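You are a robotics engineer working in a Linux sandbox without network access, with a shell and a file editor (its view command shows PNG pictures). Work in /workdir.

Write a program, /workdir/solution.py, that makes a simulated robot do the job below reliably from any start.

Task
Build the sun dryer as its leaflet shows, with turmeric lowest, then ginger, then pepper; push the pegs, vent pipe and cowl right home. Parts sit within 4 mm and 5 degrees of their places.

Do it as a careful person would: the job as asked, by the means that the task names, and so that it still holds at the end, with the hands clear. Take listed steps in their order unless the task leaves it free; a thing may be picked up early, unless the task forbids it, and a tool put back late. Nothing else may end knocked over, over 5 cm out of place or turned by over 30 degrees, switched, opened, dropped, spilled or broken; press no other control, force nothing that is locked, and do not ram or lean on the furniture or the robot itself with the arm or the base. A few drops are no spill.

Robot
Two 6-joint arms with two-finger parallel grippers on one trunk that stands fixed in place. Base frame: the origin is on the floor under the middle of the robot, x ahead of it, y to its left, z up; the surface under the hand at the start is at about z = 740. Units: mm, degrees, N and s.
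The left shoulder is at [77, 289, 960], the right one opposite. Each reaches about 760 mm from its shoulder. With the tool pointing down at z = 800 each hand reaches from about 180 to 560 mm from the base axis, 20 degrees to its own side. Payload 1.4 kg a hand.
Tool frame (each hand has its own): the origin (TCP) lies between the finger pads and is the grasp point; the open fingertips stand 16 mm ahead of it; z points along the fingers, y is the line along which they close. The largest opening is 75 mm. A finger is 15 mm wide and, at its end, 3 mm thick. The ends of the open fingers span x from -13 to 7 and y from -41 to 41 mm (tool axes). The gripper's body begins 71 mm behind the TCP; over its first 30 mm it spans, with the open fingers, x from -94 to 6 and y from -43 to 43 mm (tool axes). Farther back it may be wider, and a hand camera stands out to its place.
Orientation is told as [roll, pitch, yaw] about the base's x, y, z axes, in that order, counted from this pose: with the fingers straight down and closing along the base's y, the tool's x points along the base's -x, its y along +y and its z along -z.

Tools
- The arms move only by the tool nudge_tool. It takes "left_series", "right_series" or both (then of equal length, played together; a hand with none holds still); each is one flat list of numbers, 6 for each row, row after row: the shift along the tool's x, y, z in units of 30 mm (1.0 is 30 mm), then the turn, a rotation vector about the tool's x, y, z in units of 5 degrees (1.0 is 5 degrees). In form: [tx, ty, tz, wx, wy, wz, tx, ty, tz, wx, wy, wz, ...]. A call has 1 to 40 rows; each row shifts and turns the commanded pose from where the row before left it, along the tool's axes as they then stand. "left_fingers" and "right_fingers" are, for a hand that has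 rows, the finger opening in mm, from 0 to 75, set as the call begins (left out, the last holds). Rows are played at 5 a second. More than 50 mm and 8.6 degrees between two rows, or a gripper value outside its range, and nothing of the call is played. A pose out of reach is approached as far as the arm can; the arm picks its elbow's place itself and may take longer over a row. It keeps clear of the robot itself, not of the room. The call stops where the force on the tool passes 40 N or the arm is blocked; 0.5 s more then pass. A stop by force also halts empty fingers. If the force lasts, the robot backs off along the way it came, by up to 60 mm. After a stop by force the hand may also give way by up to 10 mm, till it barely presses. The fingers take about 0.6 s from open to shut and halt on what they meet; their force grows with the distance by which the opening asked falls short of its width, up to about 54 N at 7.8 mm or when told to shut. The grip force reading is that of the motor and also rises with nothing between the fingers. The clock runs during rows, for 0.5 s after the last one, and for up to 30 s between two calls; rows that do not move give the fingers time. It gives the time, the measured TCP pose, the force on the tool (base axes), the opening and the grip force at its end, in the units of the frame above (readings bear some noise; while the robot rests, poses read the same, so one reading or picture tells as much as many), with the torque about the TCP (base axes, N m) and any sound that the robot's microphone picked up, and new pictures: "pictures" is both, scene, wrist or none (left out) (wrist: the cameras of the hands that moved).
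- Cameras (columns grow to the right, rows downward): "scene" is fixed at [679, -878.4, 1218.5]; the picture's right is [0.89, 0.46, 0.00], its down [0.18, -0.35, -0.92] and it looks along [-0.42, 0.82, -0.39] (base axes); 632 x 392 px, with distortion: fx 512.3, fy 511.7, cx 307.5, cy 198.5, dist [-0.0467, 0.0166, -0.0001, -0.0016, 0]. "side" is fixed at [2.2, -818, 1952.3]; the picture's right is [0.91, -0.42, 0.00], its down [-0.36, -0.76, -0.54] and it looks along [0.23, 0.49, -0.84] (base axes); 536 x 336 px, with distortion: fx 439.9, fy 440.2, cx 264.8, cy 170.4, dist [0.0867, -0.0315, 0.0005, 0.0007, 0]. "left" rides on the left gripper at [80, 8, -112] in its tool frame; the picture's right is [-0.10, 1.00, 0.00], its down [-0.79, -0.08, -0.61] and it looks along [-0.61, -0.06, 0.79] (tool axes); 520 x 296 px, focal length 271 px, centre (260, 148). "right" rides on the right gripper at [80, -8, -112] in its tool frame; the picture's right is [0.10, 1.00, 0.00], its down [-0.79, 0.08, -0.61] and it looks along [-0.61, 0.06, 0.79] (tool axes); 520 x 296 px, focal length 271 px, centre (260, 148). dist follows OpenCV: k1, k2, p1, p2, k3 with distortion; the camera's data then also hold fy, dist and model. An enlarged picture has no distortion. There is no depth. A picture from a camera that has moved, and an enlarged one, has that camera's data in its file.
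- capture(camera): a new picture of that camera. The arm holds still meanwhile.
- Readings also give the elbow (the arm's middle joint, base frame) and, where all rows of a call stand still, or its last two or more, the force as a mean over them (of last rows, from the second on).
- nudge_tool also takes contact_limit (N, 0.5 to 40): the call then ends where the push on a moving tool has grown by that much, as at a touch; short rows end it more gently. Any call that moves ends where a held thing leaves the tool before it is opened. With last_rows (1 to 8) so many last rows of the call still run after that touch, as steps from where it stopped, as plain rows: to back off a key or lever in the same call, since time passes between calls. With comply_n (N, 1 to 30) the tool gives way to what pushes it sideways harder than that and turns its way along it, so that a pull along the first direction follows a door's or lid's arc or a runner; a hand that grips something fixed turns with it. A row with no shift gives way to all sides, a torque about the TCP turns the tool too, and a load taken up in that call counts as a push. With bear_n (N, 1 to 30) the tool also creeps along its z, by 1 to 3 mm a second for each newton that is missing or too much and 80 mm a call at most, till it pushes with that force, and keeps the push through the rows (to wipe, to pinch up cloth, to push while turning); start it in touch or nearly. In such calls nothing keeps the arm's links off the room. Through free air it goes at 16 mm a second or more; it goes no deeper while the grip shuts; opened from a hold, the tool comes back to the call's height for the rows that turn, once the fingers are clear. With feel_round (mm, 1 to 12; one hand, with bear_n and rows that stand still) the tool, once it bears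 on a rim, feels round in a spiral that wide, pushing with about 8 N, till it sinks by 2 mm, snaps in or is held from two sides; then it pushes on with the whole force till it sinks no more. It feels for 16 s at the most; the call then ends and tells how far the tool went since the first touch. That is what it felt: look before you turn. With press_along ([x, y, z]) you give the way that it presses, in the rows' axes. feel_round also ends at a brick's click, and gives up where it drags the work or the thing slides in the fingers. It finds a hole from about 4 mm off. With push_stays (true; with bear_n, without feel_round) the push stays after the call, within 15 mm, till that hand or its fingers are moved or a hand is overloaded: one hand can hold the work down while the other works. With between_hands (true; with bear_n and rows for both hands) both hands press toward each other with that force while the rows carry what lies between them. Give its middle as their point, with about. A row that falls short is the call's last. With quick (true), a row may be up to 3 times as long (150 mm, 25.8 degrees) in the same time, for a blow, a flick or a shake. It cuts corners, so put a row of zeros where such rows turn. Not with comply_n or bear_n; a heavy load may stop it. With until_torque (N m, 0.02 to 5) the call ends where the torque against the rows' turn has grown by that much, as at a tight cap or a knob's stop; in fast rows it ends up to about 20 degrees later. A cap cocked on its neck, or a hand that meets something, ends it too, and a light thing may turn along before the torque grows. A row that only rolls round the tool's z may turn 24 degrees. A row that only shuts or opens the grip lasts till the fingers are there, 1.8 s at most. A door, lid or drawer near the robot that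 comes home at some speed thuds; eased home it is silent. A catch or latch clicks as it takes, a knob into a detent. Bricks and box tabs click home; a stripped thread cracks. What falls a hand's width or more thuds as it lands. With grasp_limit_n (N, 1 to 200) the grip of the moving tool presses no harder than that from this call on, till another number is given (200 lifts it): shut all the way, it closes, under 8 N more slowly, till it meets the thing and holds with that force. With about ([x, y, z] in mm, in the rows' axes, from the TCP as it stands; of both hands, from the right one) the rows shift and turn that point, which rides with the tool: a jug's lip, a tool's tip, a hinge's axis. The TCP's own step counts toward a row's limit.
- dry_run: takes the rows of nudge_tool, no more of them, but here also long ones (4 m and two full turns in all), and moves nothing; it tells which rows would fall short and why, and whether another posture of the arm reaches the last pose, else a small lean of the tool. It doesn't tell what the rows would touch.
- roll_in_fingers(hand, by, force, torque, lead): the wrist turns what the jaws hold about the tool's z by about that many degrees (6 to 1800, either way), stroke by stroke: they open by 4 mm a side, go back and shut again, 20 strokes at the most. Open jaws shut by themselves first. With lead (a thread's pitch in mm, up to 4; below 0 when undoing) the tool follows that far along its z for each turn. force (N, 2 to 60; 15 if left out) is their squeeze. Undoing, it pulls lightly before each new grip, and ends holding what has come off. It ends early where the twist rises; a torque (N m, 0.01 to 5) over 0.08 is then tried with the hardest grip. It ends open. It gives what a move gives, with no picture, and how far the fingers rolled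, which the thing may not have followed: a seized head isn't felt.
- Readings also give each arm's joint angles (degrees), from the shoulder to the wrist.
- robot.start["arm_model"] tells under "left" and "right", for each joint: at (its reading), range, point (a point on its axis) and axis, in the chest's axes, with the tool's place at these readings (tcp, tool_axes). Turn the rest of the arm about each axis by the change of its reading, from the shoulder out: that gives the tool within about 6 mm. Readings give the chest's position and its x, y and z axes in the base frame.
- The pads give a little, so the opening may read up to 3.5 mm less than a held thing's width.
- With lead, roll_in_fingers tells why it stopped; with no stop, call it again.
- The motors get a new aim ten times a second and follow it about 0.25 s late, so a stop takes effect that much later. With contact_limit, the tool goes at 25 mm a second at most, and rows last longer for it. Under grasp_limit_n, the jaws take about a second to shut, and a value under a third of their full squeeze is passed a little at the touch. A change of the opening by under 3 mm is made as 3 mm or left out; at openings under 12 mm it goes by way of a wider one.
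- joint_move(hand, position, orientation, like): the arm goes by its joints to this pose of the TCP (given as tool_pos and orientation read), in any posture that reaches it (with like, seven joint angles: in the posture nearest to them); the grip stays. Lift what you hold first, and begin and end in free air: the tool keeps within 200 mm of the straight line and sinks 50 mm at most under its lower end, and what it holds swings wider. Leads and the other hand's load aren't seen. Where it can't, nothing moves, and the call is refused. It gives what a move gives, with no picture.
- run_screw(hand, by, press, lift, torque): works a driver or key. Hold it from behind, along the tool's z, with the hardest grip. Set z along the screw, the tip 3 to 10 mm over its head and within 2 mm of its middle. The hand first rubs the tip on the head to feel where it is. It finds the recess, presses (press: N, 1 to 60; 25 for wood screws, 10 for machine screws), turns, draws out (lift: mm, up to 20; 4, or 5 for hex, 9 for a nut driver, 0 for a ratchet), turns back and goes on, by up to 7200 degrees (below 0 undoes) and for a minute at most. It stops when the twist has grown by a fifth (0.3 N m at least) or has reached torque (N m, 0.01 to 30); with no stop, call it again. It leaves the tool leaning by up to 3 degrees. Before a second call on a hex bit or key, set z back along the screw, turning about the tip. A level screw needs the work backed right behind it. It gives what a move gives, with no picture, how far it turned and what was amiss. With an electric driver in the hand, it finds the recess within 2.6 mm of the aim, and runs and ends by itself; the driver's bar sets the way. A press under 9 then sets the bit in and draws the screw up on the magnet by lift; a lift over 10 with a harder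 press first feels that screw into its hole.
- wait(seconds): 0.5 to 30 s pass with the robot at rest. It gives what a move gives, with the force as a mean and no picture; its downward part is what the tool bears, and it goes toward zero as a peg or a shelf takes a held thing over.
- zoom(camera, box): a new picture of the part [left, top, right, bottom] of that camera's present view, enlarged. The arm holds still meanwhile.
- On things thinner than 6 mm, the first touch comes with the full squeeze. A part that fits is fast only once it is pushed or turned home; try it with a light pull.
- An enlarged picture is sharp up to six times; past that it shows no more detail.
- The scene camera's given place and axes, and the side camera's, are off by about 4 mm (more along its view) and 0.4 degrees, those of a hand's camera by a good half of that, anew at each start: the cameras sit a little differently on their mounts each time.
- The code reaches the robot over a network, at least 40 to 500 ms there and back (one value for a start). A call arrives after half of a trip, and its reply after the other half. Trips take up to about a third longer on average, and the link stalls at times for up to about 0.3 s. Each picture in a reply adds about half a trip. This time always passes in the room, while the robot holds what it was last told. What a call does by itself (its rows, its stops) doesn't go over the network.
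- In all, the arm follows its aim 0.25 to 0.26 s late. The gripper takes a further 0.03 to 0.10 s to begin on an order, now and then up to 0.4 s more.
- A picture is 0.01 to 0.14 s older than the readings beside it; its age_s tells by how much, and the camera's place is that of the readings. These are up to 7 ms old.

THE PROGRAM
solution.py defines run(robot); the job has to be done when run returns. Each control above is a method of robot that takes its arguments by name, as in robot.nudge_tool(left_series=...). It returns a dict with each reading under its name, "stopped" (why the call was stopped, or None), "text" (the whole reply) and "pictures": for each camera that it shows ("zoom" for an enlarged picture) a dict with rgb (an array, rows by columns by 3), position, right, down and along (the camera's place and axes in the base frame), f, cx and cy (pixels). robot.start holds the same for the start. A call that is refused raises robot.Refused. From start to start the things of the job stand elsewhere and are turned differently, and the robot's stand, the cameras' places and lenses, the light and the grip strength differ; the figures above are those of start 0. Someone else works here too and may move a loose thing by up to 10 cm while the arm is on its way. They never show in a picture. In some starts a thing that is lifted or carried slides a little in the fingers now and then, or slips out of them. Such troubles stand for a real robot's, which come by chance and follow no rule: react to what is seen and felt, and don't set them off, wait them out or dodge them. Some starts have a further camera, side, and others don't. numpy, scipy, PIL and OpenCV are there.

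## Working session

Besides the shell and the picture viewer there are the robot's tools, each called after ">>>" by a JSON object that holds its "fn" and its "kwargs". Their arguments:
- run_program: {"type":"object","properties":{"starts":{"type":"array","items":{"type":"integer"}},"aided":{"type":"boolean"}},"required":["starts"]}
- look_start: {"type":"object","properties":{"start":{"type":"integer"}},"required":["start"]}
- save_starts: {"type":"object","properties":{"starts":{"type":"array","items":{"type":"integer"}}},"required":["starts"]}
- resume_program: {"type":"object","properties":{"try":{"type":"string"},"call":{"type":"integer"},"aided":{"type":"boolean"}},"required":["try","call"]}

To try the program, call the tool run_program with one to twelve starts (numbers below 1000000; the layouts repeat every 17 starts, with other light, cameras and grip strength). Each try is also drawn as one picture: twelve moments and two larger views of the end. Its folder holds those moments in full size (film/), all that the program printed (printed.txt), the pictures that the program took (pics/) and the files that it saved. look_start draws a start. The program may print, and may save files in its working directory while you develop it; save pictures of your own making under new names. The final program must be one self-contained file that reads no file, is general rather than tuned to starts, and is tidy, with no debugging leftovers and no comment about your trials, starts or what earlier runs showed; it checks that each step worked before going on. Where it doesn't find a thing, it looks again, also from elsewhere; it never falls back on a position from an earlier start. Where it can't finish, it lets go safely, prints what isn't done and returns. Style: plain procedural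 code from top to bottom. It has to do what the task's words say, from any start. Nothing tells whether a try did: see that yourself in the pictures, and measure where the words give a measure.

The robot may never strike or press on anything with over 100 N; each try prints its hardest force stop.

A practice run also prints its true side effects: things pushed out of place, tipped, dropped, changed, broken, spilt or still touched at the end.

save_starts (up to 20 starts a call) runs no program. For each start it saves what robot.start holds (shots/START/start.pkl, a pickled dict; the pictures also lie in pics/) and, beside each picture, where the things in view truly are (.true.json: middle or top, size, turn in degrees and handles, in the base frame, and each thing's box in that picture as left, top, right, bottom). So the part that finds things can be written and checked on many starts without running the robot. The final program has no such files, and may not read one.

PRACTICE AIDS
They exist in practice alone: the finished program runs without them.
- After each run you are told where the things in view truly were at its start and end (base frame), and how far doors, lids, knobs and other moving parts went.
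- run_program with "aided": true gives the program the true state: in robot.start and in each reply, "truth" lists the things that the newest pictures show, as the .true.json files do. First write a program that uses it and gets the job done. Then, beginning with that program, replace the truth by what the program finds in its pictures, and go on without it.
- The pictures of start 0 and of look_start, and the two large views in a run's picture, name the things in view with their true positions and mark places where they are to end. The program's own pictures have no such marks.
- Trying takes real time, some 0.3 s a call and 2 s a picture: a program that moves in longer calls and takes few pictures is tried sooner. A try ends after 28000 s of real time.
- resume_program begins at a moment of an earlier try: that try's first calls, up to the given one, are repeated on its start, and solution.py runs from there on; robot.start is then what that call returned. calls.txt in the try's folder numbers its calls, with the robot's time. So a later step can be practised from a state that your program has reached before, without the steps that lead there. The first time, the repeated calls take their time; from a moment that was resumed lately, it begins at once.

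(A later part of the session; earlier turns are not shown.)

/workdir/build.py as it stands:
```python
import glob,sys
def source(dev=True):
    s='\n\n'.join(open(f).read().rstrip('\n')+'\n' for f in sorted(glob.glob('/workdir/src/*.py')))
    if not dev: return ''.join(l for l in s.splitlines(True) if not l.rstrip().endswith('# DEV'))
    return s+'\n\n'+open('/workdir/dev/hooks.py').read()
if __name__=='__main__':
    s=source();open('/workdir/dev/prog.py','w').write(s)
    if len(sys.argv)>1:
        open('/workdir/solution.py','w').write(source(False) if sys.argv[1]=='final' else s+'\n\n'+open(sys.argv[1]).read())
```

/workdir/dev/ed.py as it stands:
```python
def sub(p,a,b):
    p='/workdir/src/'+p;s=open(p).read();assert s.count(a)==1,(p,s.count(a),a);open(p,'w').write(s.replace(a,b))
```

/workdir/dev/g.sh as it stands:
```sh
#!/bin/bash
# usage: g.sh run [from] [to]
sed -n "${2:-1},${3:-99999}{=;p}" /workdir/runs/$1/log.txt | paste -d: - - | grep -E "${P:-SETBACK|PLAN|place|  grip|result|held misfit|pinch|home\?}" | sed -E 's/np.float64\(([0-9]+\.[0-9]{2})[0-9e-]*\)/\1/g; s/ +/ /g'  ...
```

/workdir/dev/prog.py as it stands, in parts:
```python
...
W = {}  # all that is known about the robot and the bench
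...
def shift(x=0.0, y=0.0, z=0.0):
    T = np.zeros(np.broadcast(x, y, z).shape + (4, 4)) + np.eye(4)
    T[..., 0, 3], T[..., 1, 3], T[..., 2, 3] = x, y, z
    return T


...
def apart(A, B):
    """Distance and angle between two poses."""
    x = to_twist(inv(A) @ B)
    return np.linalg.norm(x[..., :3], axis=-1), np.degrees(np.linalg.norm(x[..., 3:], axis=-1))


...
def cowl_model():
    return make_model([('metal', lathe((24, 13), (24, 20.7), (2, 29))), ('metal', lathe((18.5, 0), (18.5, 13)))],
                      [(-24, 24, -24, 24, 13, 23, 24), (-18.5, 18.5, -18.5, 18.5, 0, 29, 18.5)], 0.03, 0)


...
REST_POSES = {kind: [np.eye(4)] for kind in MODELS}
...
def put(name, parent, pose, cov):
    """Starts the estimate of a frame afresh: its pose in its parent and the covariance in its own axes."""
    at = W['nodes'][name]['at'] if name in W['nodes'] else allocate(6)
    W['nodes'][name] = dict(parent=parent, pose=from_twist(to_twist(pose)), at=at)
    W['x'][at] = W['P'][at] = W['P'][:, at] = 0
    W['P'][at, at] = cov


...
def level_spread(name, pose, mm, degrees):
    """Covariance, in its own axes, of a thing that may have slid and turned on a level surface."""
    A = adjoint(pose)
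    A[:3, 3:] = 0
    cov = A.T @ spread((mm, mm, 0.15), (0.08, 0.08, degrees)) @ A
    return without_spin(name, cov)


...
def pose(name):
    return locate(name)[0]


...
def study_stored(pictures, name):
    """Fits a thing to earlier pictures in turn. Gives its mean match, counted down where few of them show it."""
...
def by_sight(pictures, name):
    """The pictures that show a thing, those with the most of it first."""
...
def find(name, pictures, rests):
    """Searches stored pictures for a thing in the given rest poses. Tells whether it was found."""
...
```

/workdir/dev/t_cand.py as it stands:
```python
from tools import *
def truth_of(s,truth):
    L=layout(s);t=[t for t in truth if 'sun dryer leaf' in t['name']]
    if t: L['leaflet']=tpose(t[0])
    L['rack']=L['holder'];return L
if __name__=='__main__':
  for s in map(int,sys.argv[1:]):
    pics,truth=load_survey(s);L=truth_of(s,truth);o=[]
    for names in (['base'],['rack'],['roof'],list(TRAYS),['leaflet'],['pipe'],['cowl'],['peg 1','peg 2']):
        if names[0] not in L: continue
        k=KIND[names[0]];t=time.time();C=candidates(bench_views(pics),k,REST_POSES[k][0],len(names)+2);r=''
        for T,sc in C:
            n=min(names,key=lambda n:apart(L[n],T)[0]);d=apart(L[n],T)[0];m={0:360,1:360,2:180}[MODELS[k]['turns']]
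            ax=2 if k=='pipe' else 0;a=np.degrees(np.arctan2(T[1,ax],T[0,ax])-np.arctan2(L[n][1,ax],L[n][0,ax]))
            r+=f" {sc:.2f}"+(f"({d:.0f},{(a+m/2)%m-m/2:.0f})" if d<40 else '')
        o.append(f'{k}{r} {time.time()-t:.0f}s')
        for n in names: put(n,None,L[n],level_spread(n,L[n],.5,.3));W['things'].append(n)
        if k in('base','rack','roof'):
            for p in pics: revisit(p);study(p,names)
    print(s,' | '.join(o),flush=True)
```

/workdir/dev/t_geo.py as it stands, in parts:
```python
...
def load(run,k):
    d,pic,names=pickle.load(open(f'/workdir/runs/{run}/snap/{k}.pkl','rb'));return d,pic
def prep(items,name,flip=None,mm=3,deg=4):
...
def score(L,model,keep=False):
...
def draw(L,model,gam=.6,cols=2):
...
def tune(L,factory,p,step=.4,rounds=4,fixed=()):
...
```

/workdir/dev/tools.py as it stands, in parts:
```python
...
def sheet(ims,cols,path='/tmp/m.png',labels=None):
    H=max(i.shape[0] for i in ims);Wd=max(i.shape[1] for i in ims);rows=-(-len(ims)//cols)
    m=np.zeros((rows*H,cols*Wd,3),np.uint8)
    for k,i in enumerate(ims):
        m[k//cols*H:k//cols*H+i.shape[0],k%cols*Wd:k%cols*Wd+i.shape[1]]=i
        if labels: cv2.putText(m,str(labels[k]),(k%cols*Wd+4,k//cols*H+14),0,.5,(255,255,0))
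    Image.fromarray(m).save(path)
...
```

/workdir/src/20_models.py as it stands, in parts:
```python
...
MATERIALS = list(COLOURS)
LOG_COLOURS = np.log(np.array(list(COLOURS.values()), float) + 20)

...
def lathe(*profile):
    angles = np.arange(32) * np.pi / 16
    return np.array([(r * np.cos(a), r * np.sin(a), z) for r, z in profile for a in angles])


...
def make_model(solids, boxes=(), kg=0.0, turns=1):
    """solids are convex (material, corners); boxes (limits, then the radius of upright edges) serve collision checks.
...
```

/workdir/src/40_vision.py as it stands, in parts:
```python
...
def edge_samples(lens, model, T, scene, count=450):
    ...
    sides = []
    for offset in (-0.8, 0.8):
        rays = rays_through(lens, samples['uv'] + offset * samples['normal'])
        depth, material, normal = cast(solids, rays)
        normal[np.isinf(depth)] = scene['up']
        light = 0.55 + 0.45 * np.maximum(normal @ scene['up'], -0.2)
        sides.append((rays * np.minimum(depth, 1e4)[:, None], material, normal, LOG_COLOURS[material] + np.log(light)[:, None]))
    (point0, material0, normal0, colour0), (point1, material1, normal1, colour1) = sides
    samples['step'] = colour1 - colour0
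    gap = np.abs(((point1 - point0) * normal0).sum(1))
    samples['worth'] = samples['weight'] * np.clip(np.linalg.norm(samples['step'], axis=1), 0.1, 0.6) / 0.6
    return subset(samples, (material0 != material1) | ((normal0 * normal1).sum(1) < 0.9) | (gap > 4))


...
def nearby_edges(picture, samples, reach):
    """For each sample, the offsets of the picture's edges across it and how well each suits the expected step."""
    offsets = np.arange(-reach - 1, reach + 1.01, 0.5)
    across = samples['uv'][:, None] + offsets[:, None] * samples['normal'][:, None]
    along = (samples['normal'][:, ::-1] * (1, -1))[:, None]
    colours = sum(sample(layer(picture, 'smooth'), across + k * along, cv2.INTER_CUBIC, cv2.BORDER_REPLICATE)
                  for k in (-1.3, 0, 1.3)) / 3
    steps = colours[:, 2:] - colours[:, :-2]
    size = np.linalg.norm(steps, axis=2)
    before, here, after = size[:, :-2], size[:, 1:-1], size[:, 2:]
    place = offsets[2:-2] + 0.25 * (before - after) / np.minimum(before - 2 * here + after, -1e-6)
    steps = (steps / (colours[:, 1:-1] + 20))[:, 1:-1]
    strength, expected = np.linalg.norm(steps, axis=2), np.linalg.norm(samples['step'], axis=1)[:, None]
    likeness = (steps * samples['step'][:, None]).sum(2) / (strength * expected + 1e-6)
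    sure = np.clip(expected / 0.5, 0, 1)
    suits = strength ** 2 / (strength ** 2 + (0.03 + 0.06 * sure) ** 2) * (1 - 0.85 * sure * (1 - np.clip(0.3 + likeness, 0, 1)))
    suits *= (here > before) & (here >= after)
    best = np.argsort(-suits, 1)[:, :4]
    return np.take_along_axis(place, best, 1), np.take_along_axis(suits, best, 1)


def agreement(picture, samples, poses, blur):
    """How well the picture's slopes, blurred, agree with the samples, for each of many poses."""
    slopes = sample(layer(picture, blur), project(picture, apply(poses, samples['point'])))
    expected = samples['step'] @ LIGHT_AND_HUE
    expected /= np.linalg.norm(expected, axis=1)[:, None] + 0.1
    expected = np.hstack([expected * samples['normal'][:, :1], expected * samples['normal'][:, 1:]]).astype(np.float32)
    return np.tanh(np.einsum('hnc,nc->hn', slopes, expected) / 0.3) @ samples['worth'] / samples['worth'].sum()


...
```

View /tmp/m.png

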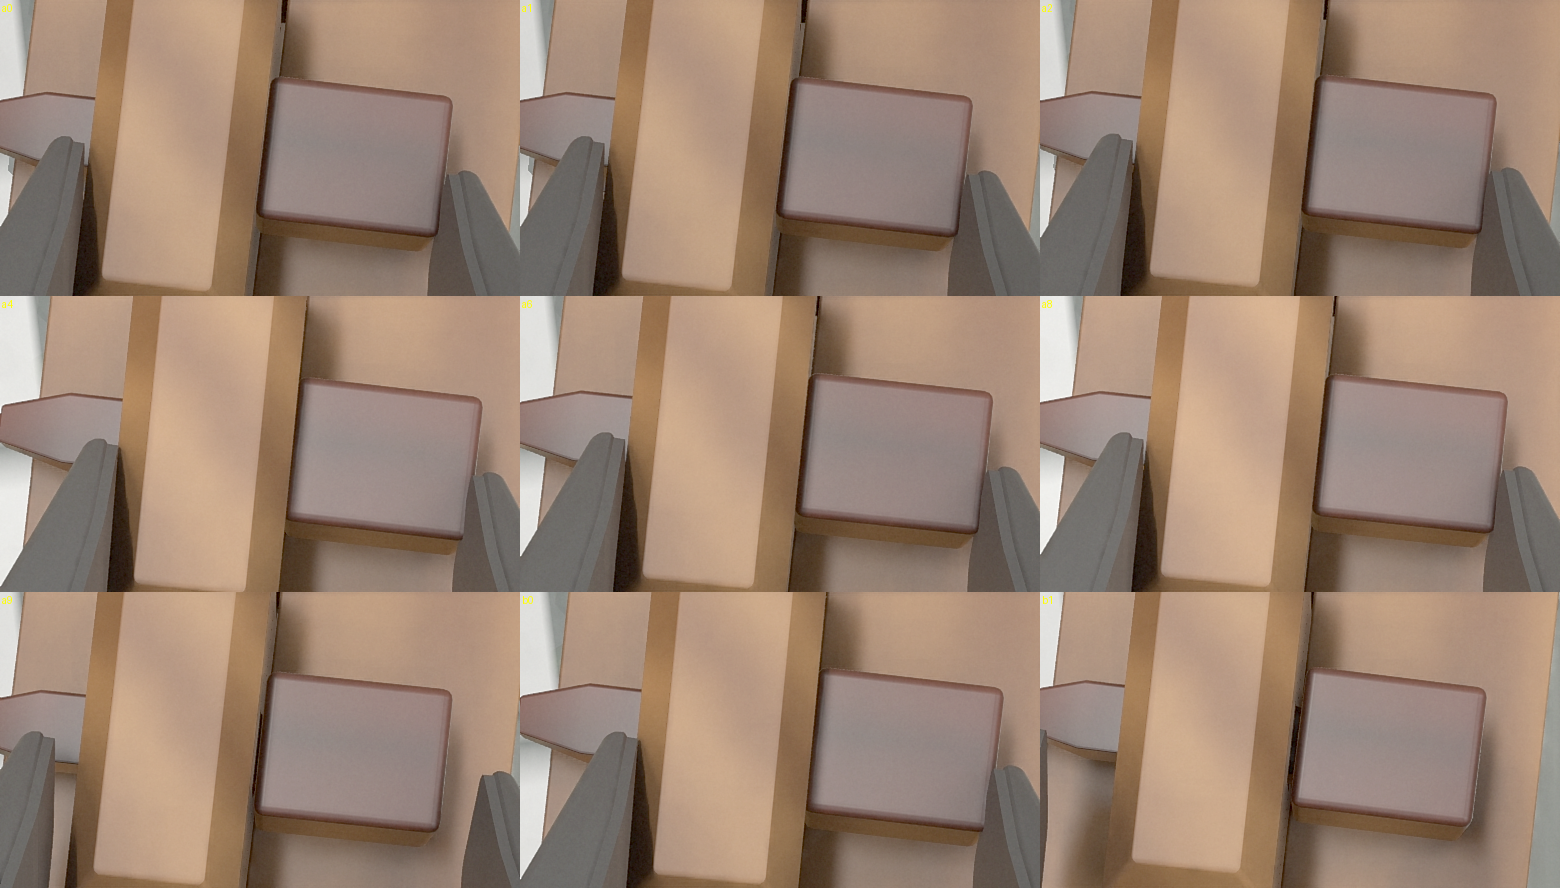

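```bash
cd /workdir; python3 - <<'E'
import json,glob
for s in (0,3,5):
    seen=set()
    for f in glob.glob(f'shots/{s}/pics/*.true.json'):
        for t in json.load(open(f))['things']:
            if any(k in t['name'] for k in('peg','pipe','cowl')) and (t['name'],tuple(t['centre'])) not in seen:
                seen.add((t['name'],tuple(t['centre'])));print(s,{k:v for k,v in t.items() if k!='box'})
E
grep -E 'truth (pipe|cowl)' runs/033_start21/log.txt | tail -6 | cut -c1-170
```

```text
0 {'name': 'roof peg', 'centre': [216.0, -66.0, 747.0], 'size': [47.0, 14.0, 14.0], 'yaw': 131.0, 'tilt': 0, 'foot_top_z': [740.0, 754.0]}
0 {'name': 'roof peg', 'centre': [183.0, -1.0, 747.0], 'size': [47.0, 14.0, 14.0], 'yaw': -157.0, 'tilt': 0, 'foot_top_z': [740.0, 754.0]}
0 {'name': 'black vent pipe', 'centre': [563.0, 43.0, 754.0], 'size': [29.0, 29.0, 54.0], 'yaw': -92.0, 'tilt': 90, 'foot_top_z': [740.0, 769.0]}
0 {'name': 'vent cowl', 'centre': [476.0, 101.0, 754.0], 'size': [48.0, 48.0, 29.0], 'yaw': -147.0, 'tilt': 0, 'foot_top_z': [740.0, 769.0]}
3 {'name': 'roof peg', 'centre': [278.0, -70.0, 747.0], 'size': [47.0, 14.0, 14.0], 'yaw': -161.0, 'tilt': 0, 'foot_top_z': [740.0, 754.0]}
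3 {'name': 'roof peg', 'centre': [304.0, -257.0, 747.0], 'size': [47.0, 14.0, 14.0], 'yaw': 142.0, 'tilt': 0, 'foot_top_z': [740.0, 754.0]}
3 {'name': 'black vent pipe', 'centre': [528.0, 105.0, 754.0], 'size': [29.0, 29.0, 54.0], 'yaw': 70.0, 'tilt': 90, 'foot_top_z': [740.0, 769.0]}
3 {'name': 'vent cowl', 'centre': [589.0, 261.0, 754.0], 'size': [48.0, 48.0, 29.0], 'yaw': -1.0, 'tilt': 0, 'foot_top_z': [740.0, 769.0]}
5 {'name': 'roof peg', 'centre': [257.0, 4.0, 747.0], 'size': [47.0, 14.0, 14.0], 'yaw': 84.0, 'tilt': 0, 'foot_top_z': [740.0, 754.0]}
5 {'name': 'roof peg', 'centre': [274.0, -94.0, 747.0], 'size': [47.0, 14.0, 14.0], 'yaw': -90.0, 'tilt': 0, 'foot_top_z': [740.0, 754.0]}
5 {'name': 'black vent pipe', 'centre': [539.0, 102.0, 754.0], 'size': [29.0, 29.0, 54.0], 'yaw': -69.0, 'tilt': 90, 'foot_top_z': [740.0, 769.0]}
5 {'name': 'vent cowl', 'centre': [524.0, 238.0, 754.0], 'size': [48.0, 48.0, 29.0], 'yaw': -167.0, 'tilt': 0, 'foot_top_z': [740.0, 769.0]}
    truth pipe in base [  5.07 -10.68 208.66] est [  0.85  -1.62 209.03] yaw 143.00 est 142.50 tilt 2 [921.0, 977.0] [29.0, 29.0, 54.0]
    truth pipe in base [  5.3  -10.33 185.65] est [  1.68  -0.94 186.34] yaw 143.00 est 142.50 tilt 0 [899.0, 953.0] [29.0, 29.0, 54.0]
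    truth cowl in base [363.23 -38.52  13.47] est [360.03 -30.95  14.  ] yaw 146.00 est -0.00 tilt 0 [740.0, 769.0] [48.0, 48.0, 29.0]
    truth cowl in base [362.54 -40.05  13.64] est [359.58 -32.07  14.35] yaw 146.00 est -0.00 tilt 0 [740.0, 769.0] [48.0, 48.0, 29.0]
    truth cowl in base [  3.47 -10.5  238.8 ] est [ -0.07  -1.41 239.41] yaw 139.00 est -7.20 tilt 0 [964.0, 994.0] [48.0, 48.0, 29.0]
    truth cowl in base [  4.43  -9.48 217.95] est [  0.45  -0.74 218.28] yaw 139.00 est -7.00 tilt 0 [943.0, 972.0] [48.0, 48.0, 29.0]
```

```bash
cd /workdir
for s in 19 20 21 24; do echo "== $s"; awk '/ snap /{k=$2} /fit .* cowl/{print k,$2,$3,$5,$6,$7}' runs/033_start$s/log.txt | awk '$3!="f271"' | awk '{a[$1]=a[$1]" "$4; c[$1]=$2" "$3" "$5} END{for(k in a) print k,c[k],a[k]}' | sort -n | awk '$1>200' | head -24; done
```

```text
== 19
33bbbbbbbbbbbbbb scene f512 n35  m0.52 m0.93
366bbbbbbbbbbbbb scene f512 n35  m0.95
627 left f904 n139  m0.58 m0.58 m0.58
660bbbbbbbbbbbb scene f512 n35  m0.94
663 left f922 n146  m0.60 m0.61 m0.61
696bbbbbbbbbbbb scene f512 n35  m0.96
699 left f933 n145  m0.61 m0.62 m0.62
732bbbbbbbbbbbb scene f512 n35  m0.91
735 left f863 n138  m0.58 m0.58 m0.58
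768bbbbbbbbbbbb scene f512 n35  m0.94
771 left f881 n143  m0.59 m0.59 m0.59
== 20
33bbbbbbbbbbbbbb scene f468 n30  m0.94
770 left f966 n142  m0.59 m0.60 m0.59
== 21
33bbbbbbbbbbbbbb scene f512 n49  m0.74 m0.77 m0.76
363bbbbbbbbbbbbbb scene f512 n49  m0.70
434bbbbbbbbbbbbbb scene f512 n49  m0.74
799 left f892 n146  m0.72 m0.72
802 left f716 n148  m0.60 m0.60 m0.60
835bbbbbbbbbbb scene f512 n48  m0.77
838 left f912 n149  m0.70 m0.70
844 left f723 n147  m0.64 m0.35
851b left f819 n158  m0.70 m0.49 m0.67 m0.79 m0.70 m0.60 m0.69 m0.79
855b left f500 n148  m0.95 m0.96
859b left f538 n149  m0.96 m0.89
869b left f787 n144  m0.97 m0.84
882b scene f3046 n155  m0.94 m0.94
== 24
33bbbbbbbbbbbbbb scene f512 n33  m0.75
605 right f933 n102  m0.20 m0.32 m0.32
640bbbbbbbbbbb scene f512 n33  m0.77
644 right f1029 n101  m0.62 m0.62 m0.62
679bbbbbbbbbbbb scene f512 n33  m0.80
684 right f1000 n112  m0.68 m0.69
686 right f723 n150  m0.29 m0.28 m0.28
721bbbbbbbbbbbb scene f512 n33  m0.77
726 right f991 n112  m0.69 m0.69
728 right f716 n150  m0.38 m0.38 m0.38
763bbbbbbbbbbbb scene f512 n33  m0.78
768 right f902 n122  m0.20 m0.17 m0.19
803bbbbbbbbbbb scene f512 n33  m0.78
806 left f892 n149  m0.69 m0.70
809 left f730 n149  m0.64 m0.47
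817b scene f3058 n125  m0.79 m0.78
821b scene f3054 n132  m0.72 m0.97 m0.98 m0.72 m0.72 m0.97 m0.98 m0.72
824b scene f3054 n138  m0.74 m0.92 m0.92 m0.74 m0.75 m0.92 m0.92 m0.74
833b left f795 n134  m0.76 m0.88
844b scene f3058 n153  m0.92 m0.91
```

```bash
cd /workdir; cat > dev/t_x.py <<'E'
from tools import *
ims=[];lab=[]
for run,k in (('19','627'),('20','770'),('21','802'),('24','605'),('24','686'),('24','728'),('21','859b'),('21','882b'),('24','821b')):
    d,pic,names=pickle.load(open(f'/workdir/runs/033_start{run}/snap/{k}.pkl','rb'))
    ims.append(cv2.resize((255*(pic['rgb']/255.)**.8).astype(np.uint8),(520,296)));lab.append(run+'/'+k)
sheet(ims,3,labels=lab)
E
python3 dev/t_x.py
```

```text
(no output)
```

View /tmp/m.png

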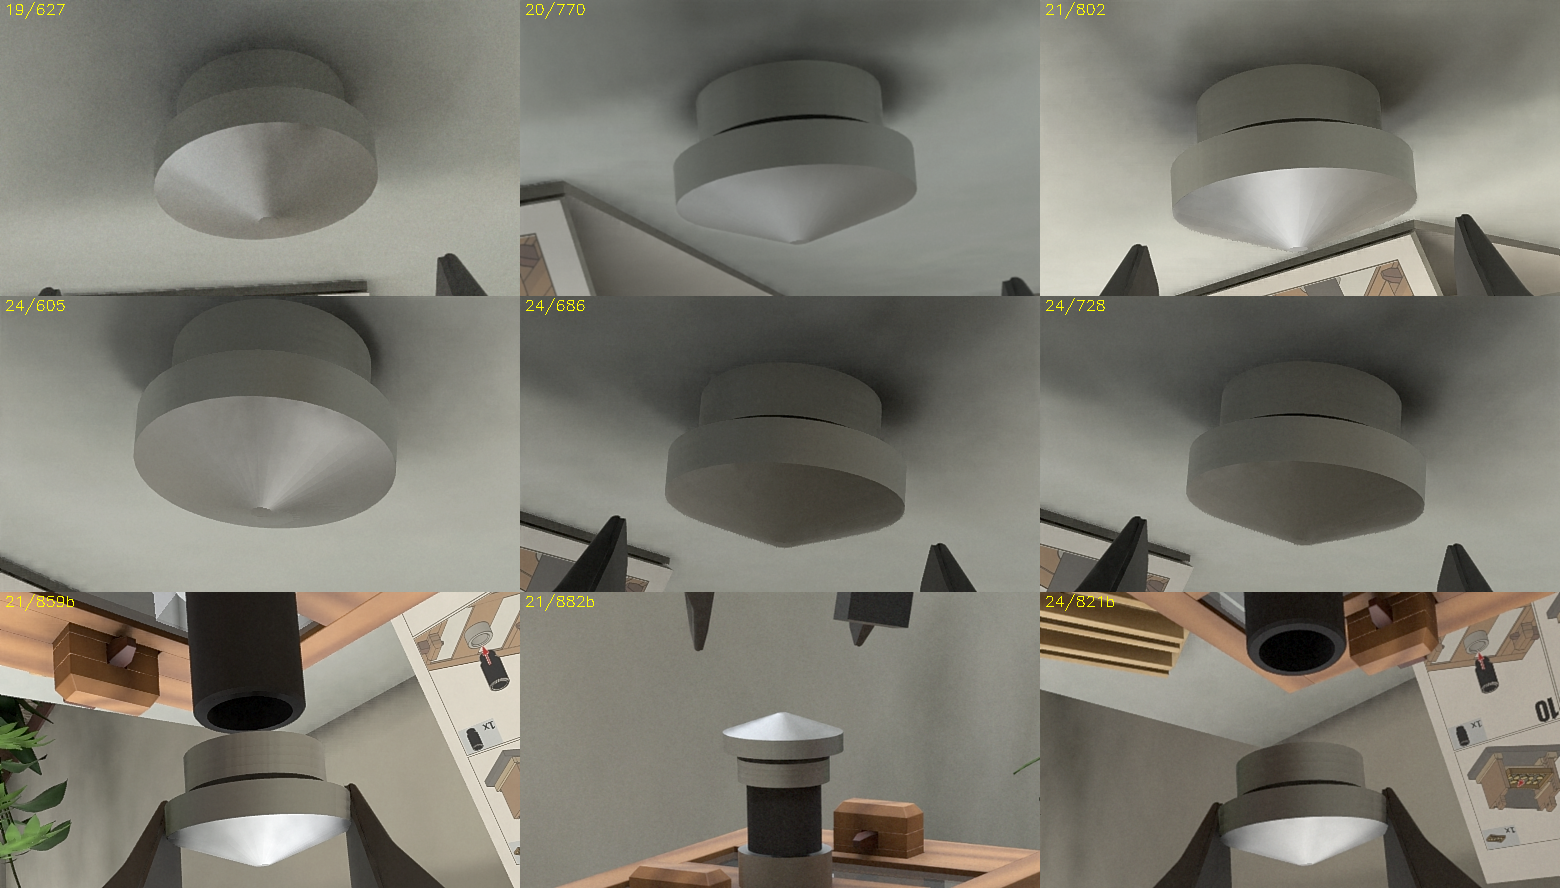

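```bash
cd /workdir; cat dev/ed.py; python3 - <<'E'
import sys;sys.path.insert(0,'dev')
from ed import sub
sub('40_vision.py',"""    samples['step'] = colour1 - colour0
    gap = np.abs(((point1 - point0) * normal0).sum(1))
    samples['worth'] = samples['weight'] * np.clip(np.linalg.norm(samples['step'], axis=1), 0.1, 0.6) / 0.6
""","""    samples['shiny'] = np.isin(material0, MIRRORING) & np.isin(material1, MIRRORING)
    samples['step'] = np.where(samples['shiny'][:, None], 0.3, colour1 - colour0)
    gap = np.abs(((point1 - point0) * normal0).sum(1))
    samples['worth'] = samples['weight'] * np.clip(np.linalg.norm(samples['step'], axis=1), 0.1, 0.6) / 0.6
""")
sub('40_vision.py',"    sure = np.clip(expected / 0.5, 0, 1)\n","    sure = np.clip(expected / 0.5, 0, 1) * ~samples['shiny'][:, None]\n")
sub('40_vision.py',"""    return np.tanh(np.einsum('hnc,nc->hn', slopes, expected) / 0.3) @ samples['worth'] / samples['worth'].sum()
""","""    steps = np.einsum('hnc,nc->hn', slopes, expected) / 0.3
    return np.tanh(np.where(samples['shiny'], 4 * np.abs(steps), steps)) @ samples['worth'] / samples['worth'].sum()
""")
sub('20_models.py',"LOG_COLOURS =","MIRRORING = [MATERIALS.index('metal'), MATERIALS.index('table')]  # edges between these are faint and go either way\nLOG_COLOURS =")
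E
python3 build.py; cat > dev/t_cowl.py <<'E'
from t_geo import *
items=[('033_start'+r,k) for r,k in (('19','627'),('20','770'),('21','802'),('24','605'),('24','686'),('24','728'),('21','859b'),('21','882b'),('24','821b'),('24','844b'),('24','768'),('24','833b'))]
L=prep(items,'cowl',mm=4,deg=2)
def F(R=24,z0=13,z1=20.7,r=18.5,zs=10.5,H=29,rt=2,ri=15):
    return make_model([('metal',lathe((R,z0),(R,z1),(rt,H))),('metal',lathe((r,0),(r,zs))),('hole',lathe((ri,zs-1),(ri,z0)))])
p=tune(L,F,dict(R=24,z0=13,z1=20.7,r=18.5,zs=10.5,H=29,rt=2,ri=17.5),fixed=('R',),rounds=3)
print(score(L,F(**p),True));draw(L,F(**p),.8,3)
E
time python3 dev/t_cowl.py
```

```text
def sub(p,a,b):
    p='/workdir/src/'+p;s=open(p).read();assert s.count(a)==1,(p,s.count(a),a);open(p,'w').write(s.replace(a,b))
627 0.9655351476298042
770 0.9098992782873846
802 0.8848311899821343
605 0.951993342557263
686 0.8992196456809288
728 0.9257951389572618
859b 0.949732870134611
882b 0.9900513788833651
821b 0.9757503721163906
844b 0.9786680204973836
768 0.935362940455957
833b 0.9049308324065861
0.99 {'R': 24, 'z0': 13, 'z1': 21.1, 'r': 18.5, 'zs': 12.5, 'H': 29, 'rt': 1.6, 'ri': 17.5}
0.99 {'R': 24, 'z0': 13, 'z1': 20.85, 'r': 18.5, 'zs': 12.5, 'H': 29, 'rt': 1.6, 'ri': 17.5}
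0.991 {'R': 24, 'z0': 13, 'z1': 21.01, 'r': 18.34, 'zs': 12.5, 'H': 29.16, 'rt': 1.6, 'ri': 17.66}
[1.   1.   0.99 0.99 0.98 0.99 0.98 1.   0.99 0.99 0.99 0.99]
real	0m17.007s
user	0m16.602s
sys	0m0.162s
```

View /tmp/m.png

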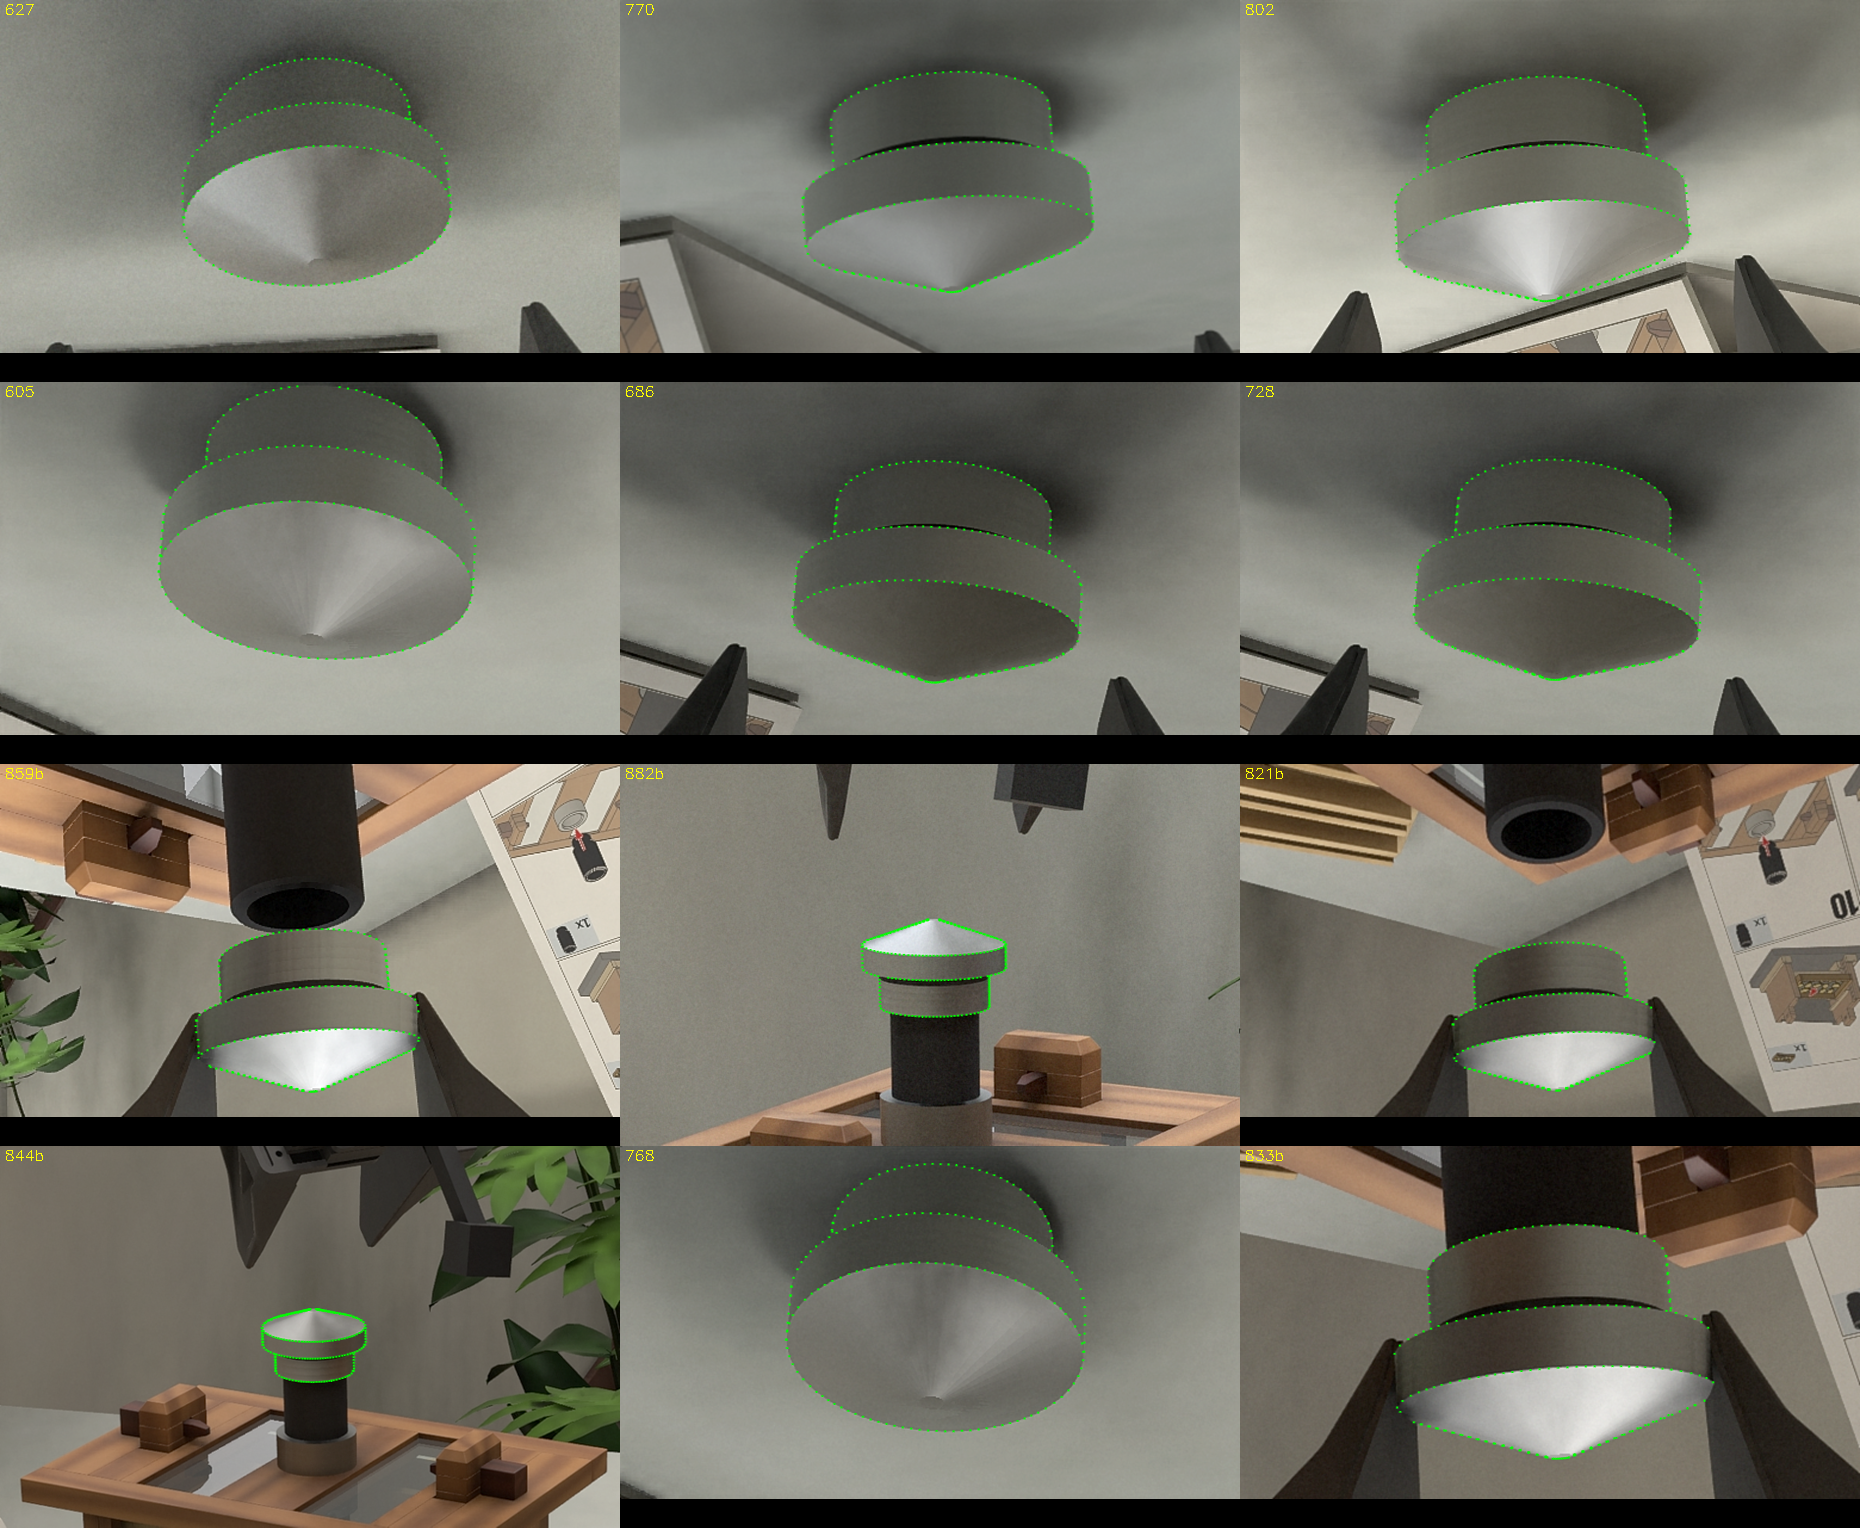

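```bash
cd /workdir; cat >> dev/t_cowl.py <<'E'
for zs in (8,8.5,9,9.5,10): print(zs,score(L,F(**dict(p,zs=zs,ri=14.5))).mean())
E
sed -i 's/^p=tune.*/p=dict(R=24,z0=13,z1=21,r=18.4,zs=9,H=29.1,rt=1.6,ri=17.5)/' dev/t_cowl.py; python3 dev/t_cowl.py | tail -5; cat dev/t_find.py; ls runs/*/survey.pkl runs/*/survey_done.pkl | tr '\n' ' '
```

```text
8 0.9480750937228059
8.5 0.9493766334492791
9 0.9527168818949637
9.5 0.9759731055369901
10 0.9906996865097583
from t_cand import *
import prog
def survey_of(s,verbose=False):
    pics,truth=load_survey(s);L=truth_of(s,truth);o=[];t0=time.time();lines=[]
    prog.log=lambda *a: lines.append(a)
    for n in ('base','rack','roof')+TRAYS+('leaflet','pipe','cowl','peg 1','peg 2'):
        k=KIND[n];lines.clear();ok=find(n,pics,REST_POSES[k]) if n!='rack' else find_rack(pics) or 'holder' in W['things'];c=[f'{a[-1]:.2f}' for a in lines if 'candidate' in a[0]]
        r=n[:3]+('' if ok else ' FAIL')+' '+'/'.join(c)
        same=[m for m in L if KIND[m]==k]
        if ok and same:
            T=pose(n if n!='rack' else 'holder');m=min(same,key=lambda m:apart(L[m],T)[0]);d=apart(L[m],T)[0];M={0:360,1:360,2:180}[MODELS[k]['turns']]
            ax=2 if k=='pipe' else 0;a=np.degrees(np.arctan2(T[1,ax],T[0,ax])-np.arctan2(L[m][1,ax],L[m][0,ax]))*(k!='cowl')
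            r+=f"({d:.0f},{(a+M/2)%M-M/2:.0f})"
        o.append(r)
    name_trays(pics,TRAYS);o.append(str([round(apart(L[n],pose(n))[0]) for n in TRAYS]));note_bench(pics)
    print(s,' | '.join(o),f"{len(W['unseen'])} boxes {time.time()-t0:.0f}s",flush=True)
    return pics,L
if __name__=='__main__':
    for s in map(int,sys.argv[1:]):
        pics,L=survey_of(s)
        pickle.dump(({k:v for k,v in W.items() if k!='layers'},L),open(f'/tmp/found{s}.pkl','wb'))
runs/023_start17/survey.pkl runs/023_start18/survey.pkl runs/023_start19/survey.pkl runs/023_start20/survey.pkl runs/023_start21/survey.pkl runs/023_start22/survey.pkl runs/023_start23/survey.pkl runs/023_start24/survey.pkl runs/023_start25/survey.pkl runs/024_start27/survey_done.pkl runs/024_start31/survey_done.pkl runs/025_start18/survey_done.pkl runs/025_start22/survey_done.pkl runs/025_start27/survey_done.pkl runs/025_start31/survey_done.pkl runs/033_start19/survey_done.pkl runs/033_start20/survey_done.pkl runs/033_start21/survey_done.pkl runs/033_start24/survey_done.pkl runs/033_start27/survey_done.pkl runs/033_start31/survey_done.pkl 
```

```bash
cd /workdir; sed -i 's/for zs in (8,8.5,9,9.5,10)/for zs in (10,10.25,10.5,10.75,11)/' dev/t_cowl.py; python3 dev/t_cowl.py | tail -5; python3 - <<'E'
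import sys;sys.path.insert(0,'dev')
from ed import sub
sub('20_models.py',"""    return make_model([('metal', lathe((24, 13), (24, 20.7), (2, 29))), ('metal', lathe((18.5, 0), (18.5, 13)))],
                      [(-24,""","""    solids = [('metal', lathe((24, 13), (24, 21), (1.6, 29.1))), ('metal', lathe((18.4, 0), (18.4, 10.2))),
              ('hole', lathe((15, 10), (15, 13)))]
    return make_model(solids, [(-24,""")
E
python3 build.py; cat > dev/t_x.py <<'E'
from tools import *
import prog
for run in ('19','20','21','24','27','31'):
    d,pics,truth=pickle.load(open(f'/workdir/runs/033_start{run}/survey_done.pkl','rb'));W.clear();W.update(d)
    T0=pose('cowl');x,P=W['x'].copy(),W['P'].copy();o=[]
    for k in range(9):
        W['x'],W['P']=x.copy(),P.copy();a=k*45
        T=shift(*(np.array([np.cos(a),np.sin(a)])*(60 if k else 0)))@T0
        put('cowl',None,T,level_spread('cowl',T,2,2));sh=by_sight(pics,'cowl')[:4];o.append(study_stored(sh,'cowl'))
    W['x'],W['P']=x.copy(),P.copy();W['things'].remove('cowl');L=[]
    prog.log=lambda *a:L.append(a[-1]) if 'cand' in a[0] else 0
    sv=prog.SURE_MATCH;prog.SURE_MATCH=2;find('cowl',pics,REST_POSES['cowl']);prog.SURE_MATCH=sv
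    print(run,np.round(o,2),'cands',np.round(L,2),apart(pose('cowl'),T0)[0].round(1))
E
python3 dev/t_x.py
```

```text
10 0.9906996865097583
10.25 0.9899938045869253
10.5 0.9834086236948917
10.75 0.9863732462442587
11 0.9904230576769179
19 [0.81 0.38 0.37 0.3  0.33 0.38 0.44 0.4  0.34] cands [0.63 0.8  0.86 0.83 0.63 0.52] 0.8
20 [0.83 0.17 0.13 0.13 0.22 0.26 0.21 0.16 0.17] cands [0.82 0.85 0.85 0.62 0.53 0.85] 0.9
21 [0.84 0.25 0.26 0.24 0.26 0.3  0.26 0.24 0.28] cands [0.81 0.84 0.47 0.77 0.38 0.62] 0.1
24 [0.84 0.17 0.28 0.22 0.2  0.2  0.22 0.19 0.27] cands [0.66 0.84 0.62 0.34 0.33 0.46] 0.9
27 [0.82 0.21 0.23 0.23 0.27 0.32 0.31 0.2  0.2 ] cands [0.82 0.82 0.82 0.57 0.54 0.53] 1.8
31 [0.87 0.33 0.36 0.38 0.36 0.4  0.47 0.32 0.34] cands [0.87 0.86 0.87 0.6  0.34 0.6 ] 0.3
```

```bash
cd /workdir; grep -v -E '^      fit|snap|miss' runs/033_start31/log.txt | grep -B42 -m1 'SETBACK' | cut -c1-150; P='PLAN|SETBACK|front' dev/g.sh 033_start31 | cut -c1-120 | head -12;  P='PLAN|SETBACK|front' dev/g.sh 033_start21 | cut -c1-120
```

```text
  [270] 396s nudge_tool left n12 46.3mm pos[341.9, 39.1, 824.7] F[-3.0, 3.5, -0.5] gap6.1 g54.9 contact_limit=16
  at [-44.92   2.72   3.02] lag -0.89 [ 0.3   0.89 -0.54  0.06  0.2  -0.01]
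  [271] 400s nudge_tool left n12 43.5mm pos[384.9, 35.9, 824.5] F[-2.7, 2.0, -0.2] gap6.1 g55.3 contact_limit=16
  at [0. 0. 3.] lag 1.11 [-0.92 -1.11 -0.15 -0.12  0.13 -0.1 ]
  [272] 401s nudge_tool left n1 4.4mm pos[385.9, 37.1, 820.7] F[-2.9, 3.4, 0.1] gap6.1 g54.7 contact_limit=16
  at [0. 0. 0.] lag -0.57 [ 0.32 -0.17  0.57  0.27 -0.01  0.08]
  [273] 402s nudge_tool left n1 1.0mm pos[385.7, 36.6, 820.5] F[3.0, -4.4, 4.0] gap6.1 g54.8 contact_limit=12
  [274] 402s zoom camera=scene box=[242, 161, 347, 227]
  [275] 402s zoom camera=left box=[134, 31, 520, 251]
  grip turmeric [0.81 0.91] slid [ 0.14  0.16  0.01 -0.49  0.27  0.25]
  doubt 0.86 helper False
  held misfit 0.60 1.01
  lead [-0.95 -0.64  1.41  0.   -0.24 -0.53]
  [276] 404s nudge_tool left n3 0.0mm pos[385.5, 36.5, 819.5] F[-1.61, 1.56, 1.33] gap15.1 g0.1 left_fingers=14.6
  [277] 405s nudge_tool left n3 21.0mm pos[385.6, 36.5, 837.8] F[0.1, 0.1, -2.0] gap15.1 g0.1 
  [278] 407s nudge_tool left n5 35.3mm pos[350.8, 37.7, 837.7] F[3.9, -2.7, -0.6] gap15.1 g0.1 
  [279] 409s nudge_tool left n5 35.8mm pos[314.2, 38.8, 838.9] F[-2.2, 2.1, 0.6] gap15.1 g0.0 
  [280] 409s zoom camera=left box=[143, 9, 520, 223]
  [281] 409s zoom camera=scene box=[242, 161, 348, 226]
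  result turmeric [0.92 0.83] (np.float64(0.6857983793065368), np.float64(0.12086259225496905))
    truth turmeric in base [ 7.34 -5.31 59.1 ] est [-0.45 -0.   58.79] yaw 87.00 est -93.50 tilt 0 [790.0, 808.0] [141.0, 98.0, 18.0]
  home? turmeric 0.49 0.18
PLAN ginger left 12.75 base [  36.     45.7    26.   -180.01    0.      0.  ]
== checkpoint ginger call 281 cpu 28 wall 382
  [282] 412s nudge_tool left n9 127.5mm pos[320.5, 80.2, 956.0] F[-1.5, 1.8, -2.4] gap15.1 g0.1 left_fingers=14.6
  [283] 416s nudge_tool left n14 257.0mm pos[404.6, 282.3, 834.3] F[-2.4, -0.1, 0.8] gap15.1 g0.0 left_fingers=14.6
  [284] 416s capture camera=left
  [285] 416s zoom camera=left box=[168, 4, 495, 189]
  place ginger [0.99] (np.float64(0.5322934781192273), np.float64(0.11519932018984962))
    truth ginger in base [243.16 -12.61   9.42] est [236.59  -7.55   9.09] yaw -94.00 est 85.90 tilt 0 [740.0, 758.0] [141.0, 98.0, 18.0]
  [286] 418s nudge_tool left n5 46.0mm pos[408.4, 280.6, 788.7] F[-0.7, -0.1, 2.1] gap15.1 g0.1 
  [287] 418s zoom camera=left box=[156, 22, 520, 230]
  place ginger [0.93] (np.float64(0.29060387942225036), np.float64(0.11739845000890702))
  [288] 420s nudge_tool left n4 19.4mm pos[406.3, 280.1, 770.3] F[-2.5, 0.4, 1.0] gap15.1 g0.1 contact_limit=14
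  [289] 421s nudge_tool left n1 1.6mm pos[407.6, 280.3, 769.2] F[-2.2, 0.6, 1.5] gap15.1 g0.0 
  before grip [-0.2  -0.16 -0.79 -0.09 -0.1  -0.13]
  [290] 422s nudge_tool left n3 0.0mm pos[407.6, 280.4, 769.0] F[0.5, 0.34, 0.65] gap6.1 g55.5 left_fingers=0.0
  [291] 424s nudge_tool left n3 17.2mm pos[407.8, 280.9, 784.7] F[1.6, 0.4, -2.1] gap6.1 g54.5 
  [292] 425s nudge_tool left n5 28.3mm pos[408.5, 280.1, 812.8] F[1.1, 0.1, -2.1] gap6.1 g55.4 
  [293] 425s zoom camera=left box=[137, 33, 520, 251]
  [294] 425s zoom camera=scene box=[176, 204, 281, 270]
  grip ginger [0.89 0.8 ] slid [-0.31  0.14 -0.03 -0.05  0.   -0.05]
SETBACK ginger no clear way was found
197:front 180.00 {'side 1': 7, 'side 2': 6, 'back': 11, 'turmeric': 13, 'ginger': 13, 'pepper': 12, 'pane': 24, 'roof': 
198:PLAN peg 2 left 32.51 None [ -10. -0. 14.5 -180.01 0. 0. ]
284:PLAN pipe left 32.22 None [ 8.69 -2.33 40. -119.28 15.7 119.28]
404:PLAN side 1 right 7.06 base [ -0. -3.86 126.6 -104.1 104.1 37.89]
529:PLAN side 2 right 6.26 base [ 0. 3.44 126.91 107.29 107.29 -33.83]
665:PLAN back right 10.54 base [ -4.01 0. 102.46 0. 138.01 -0. ]
802:PLAN turmeric left 12.97 base [-36. -45.7 26. 0. 180.01 0. ]
939:PLAN ginger left 12.75 base [ 36. 45.7 26. -180.01 0. 0. ]
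975:SETBACK ginger no clear way was found
1156:PLAN ginger left 12.73 base [ 36. 45.7 26. -180.01 0. 0. ]
1200:SETBACK ginger no clear way was found
1382:PLAN ginger left 12.74 base [ 36. 45.7 26. -180.01 0. 0. ]
218:front 180.00 {'side 1': 6, 'side 2': 6, 'back': 10, 'turmeric': 68, 'ginger': 13, 'pepper': 19, 'pane': 25, 'roof': 
219:PLAN peg 1 right 31.30 None [ -7.02 0. 14.11 -0. -165.01 -0. ]
325:PLAN peg 2 right 28.73 None [-10. 0. 14.5 0. 180.01 0. ]
425:PLAN pipe left 24.40 None [ 8.46 0. 43.08 -0. -110.01 -0. ]
551:PLAN side 1 right 6.33 base [ -0. -3.44 126.91 -107.29 107.29 33.83]
661:PLAN side 2 right 6.24 base [ 0. 3. 127.2 110.41 110.41 -29.58]
784:PLAN back right 10.40 base [ -4.01 0. 102.46 0. 138.01 -0. ]
920:PLAN turmeric left 34.67 None [ 13.25 -45.7 25.93 179.77 -0. -9.42]
1017:PLAN turmeric left 17.03 base [ 27.71 45.7 25.41 -177.8 0. 28.16]
1049:SETBACK turmeric no clear way was found
1234:PLAN turmeric left 17.41 base [ 4.88 45.7 24.96 -176.08 0. 37.43]
1269:SETBACK turmeric no clear way was found
1459:PLAN turmeric left 17.50 base [ 4.88 45.7 24.96 -176.08 0. 37.43]
1605:PLAN ginger right 13.29 base [-37.25 45.7 25.93 0. 174.01 -0. ]
1763:PLAN pepper left 18.49 base [-16.88 -45.7 24.96 0. 156.01 0. ]
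1913:PLAN pane right 25.45 base [ 12.8 -0. 127. 0. 120.01 -0. ]
2050:PLAN roof right 12.94 base [ -0.67 2.5 33.66 102.02 132.96 -13.43]
2194:PLAN peg 1 right 15.85 base [-12. 0. 14.33 0. 170.01 0. ]
2375:PLAN peg 2 left 18.38 base [-17.39 0. 11.81 0. 140.01 0. ]
2586:PLAN pipe left 10.23 base [ 8.16 -0. 43.8 -151.82 0. 96.72]
2723:PLAN cowl left 7.15 base [ -4. 4. 22.66 52.39 126.47 -21.7 ]
2749:SETBACK cowl the cowl was not where it had been seen
2873:PLAN cowl left 7.13 base [ -4. 4. 22.66 52.39 126.47 -21.7 ]
```

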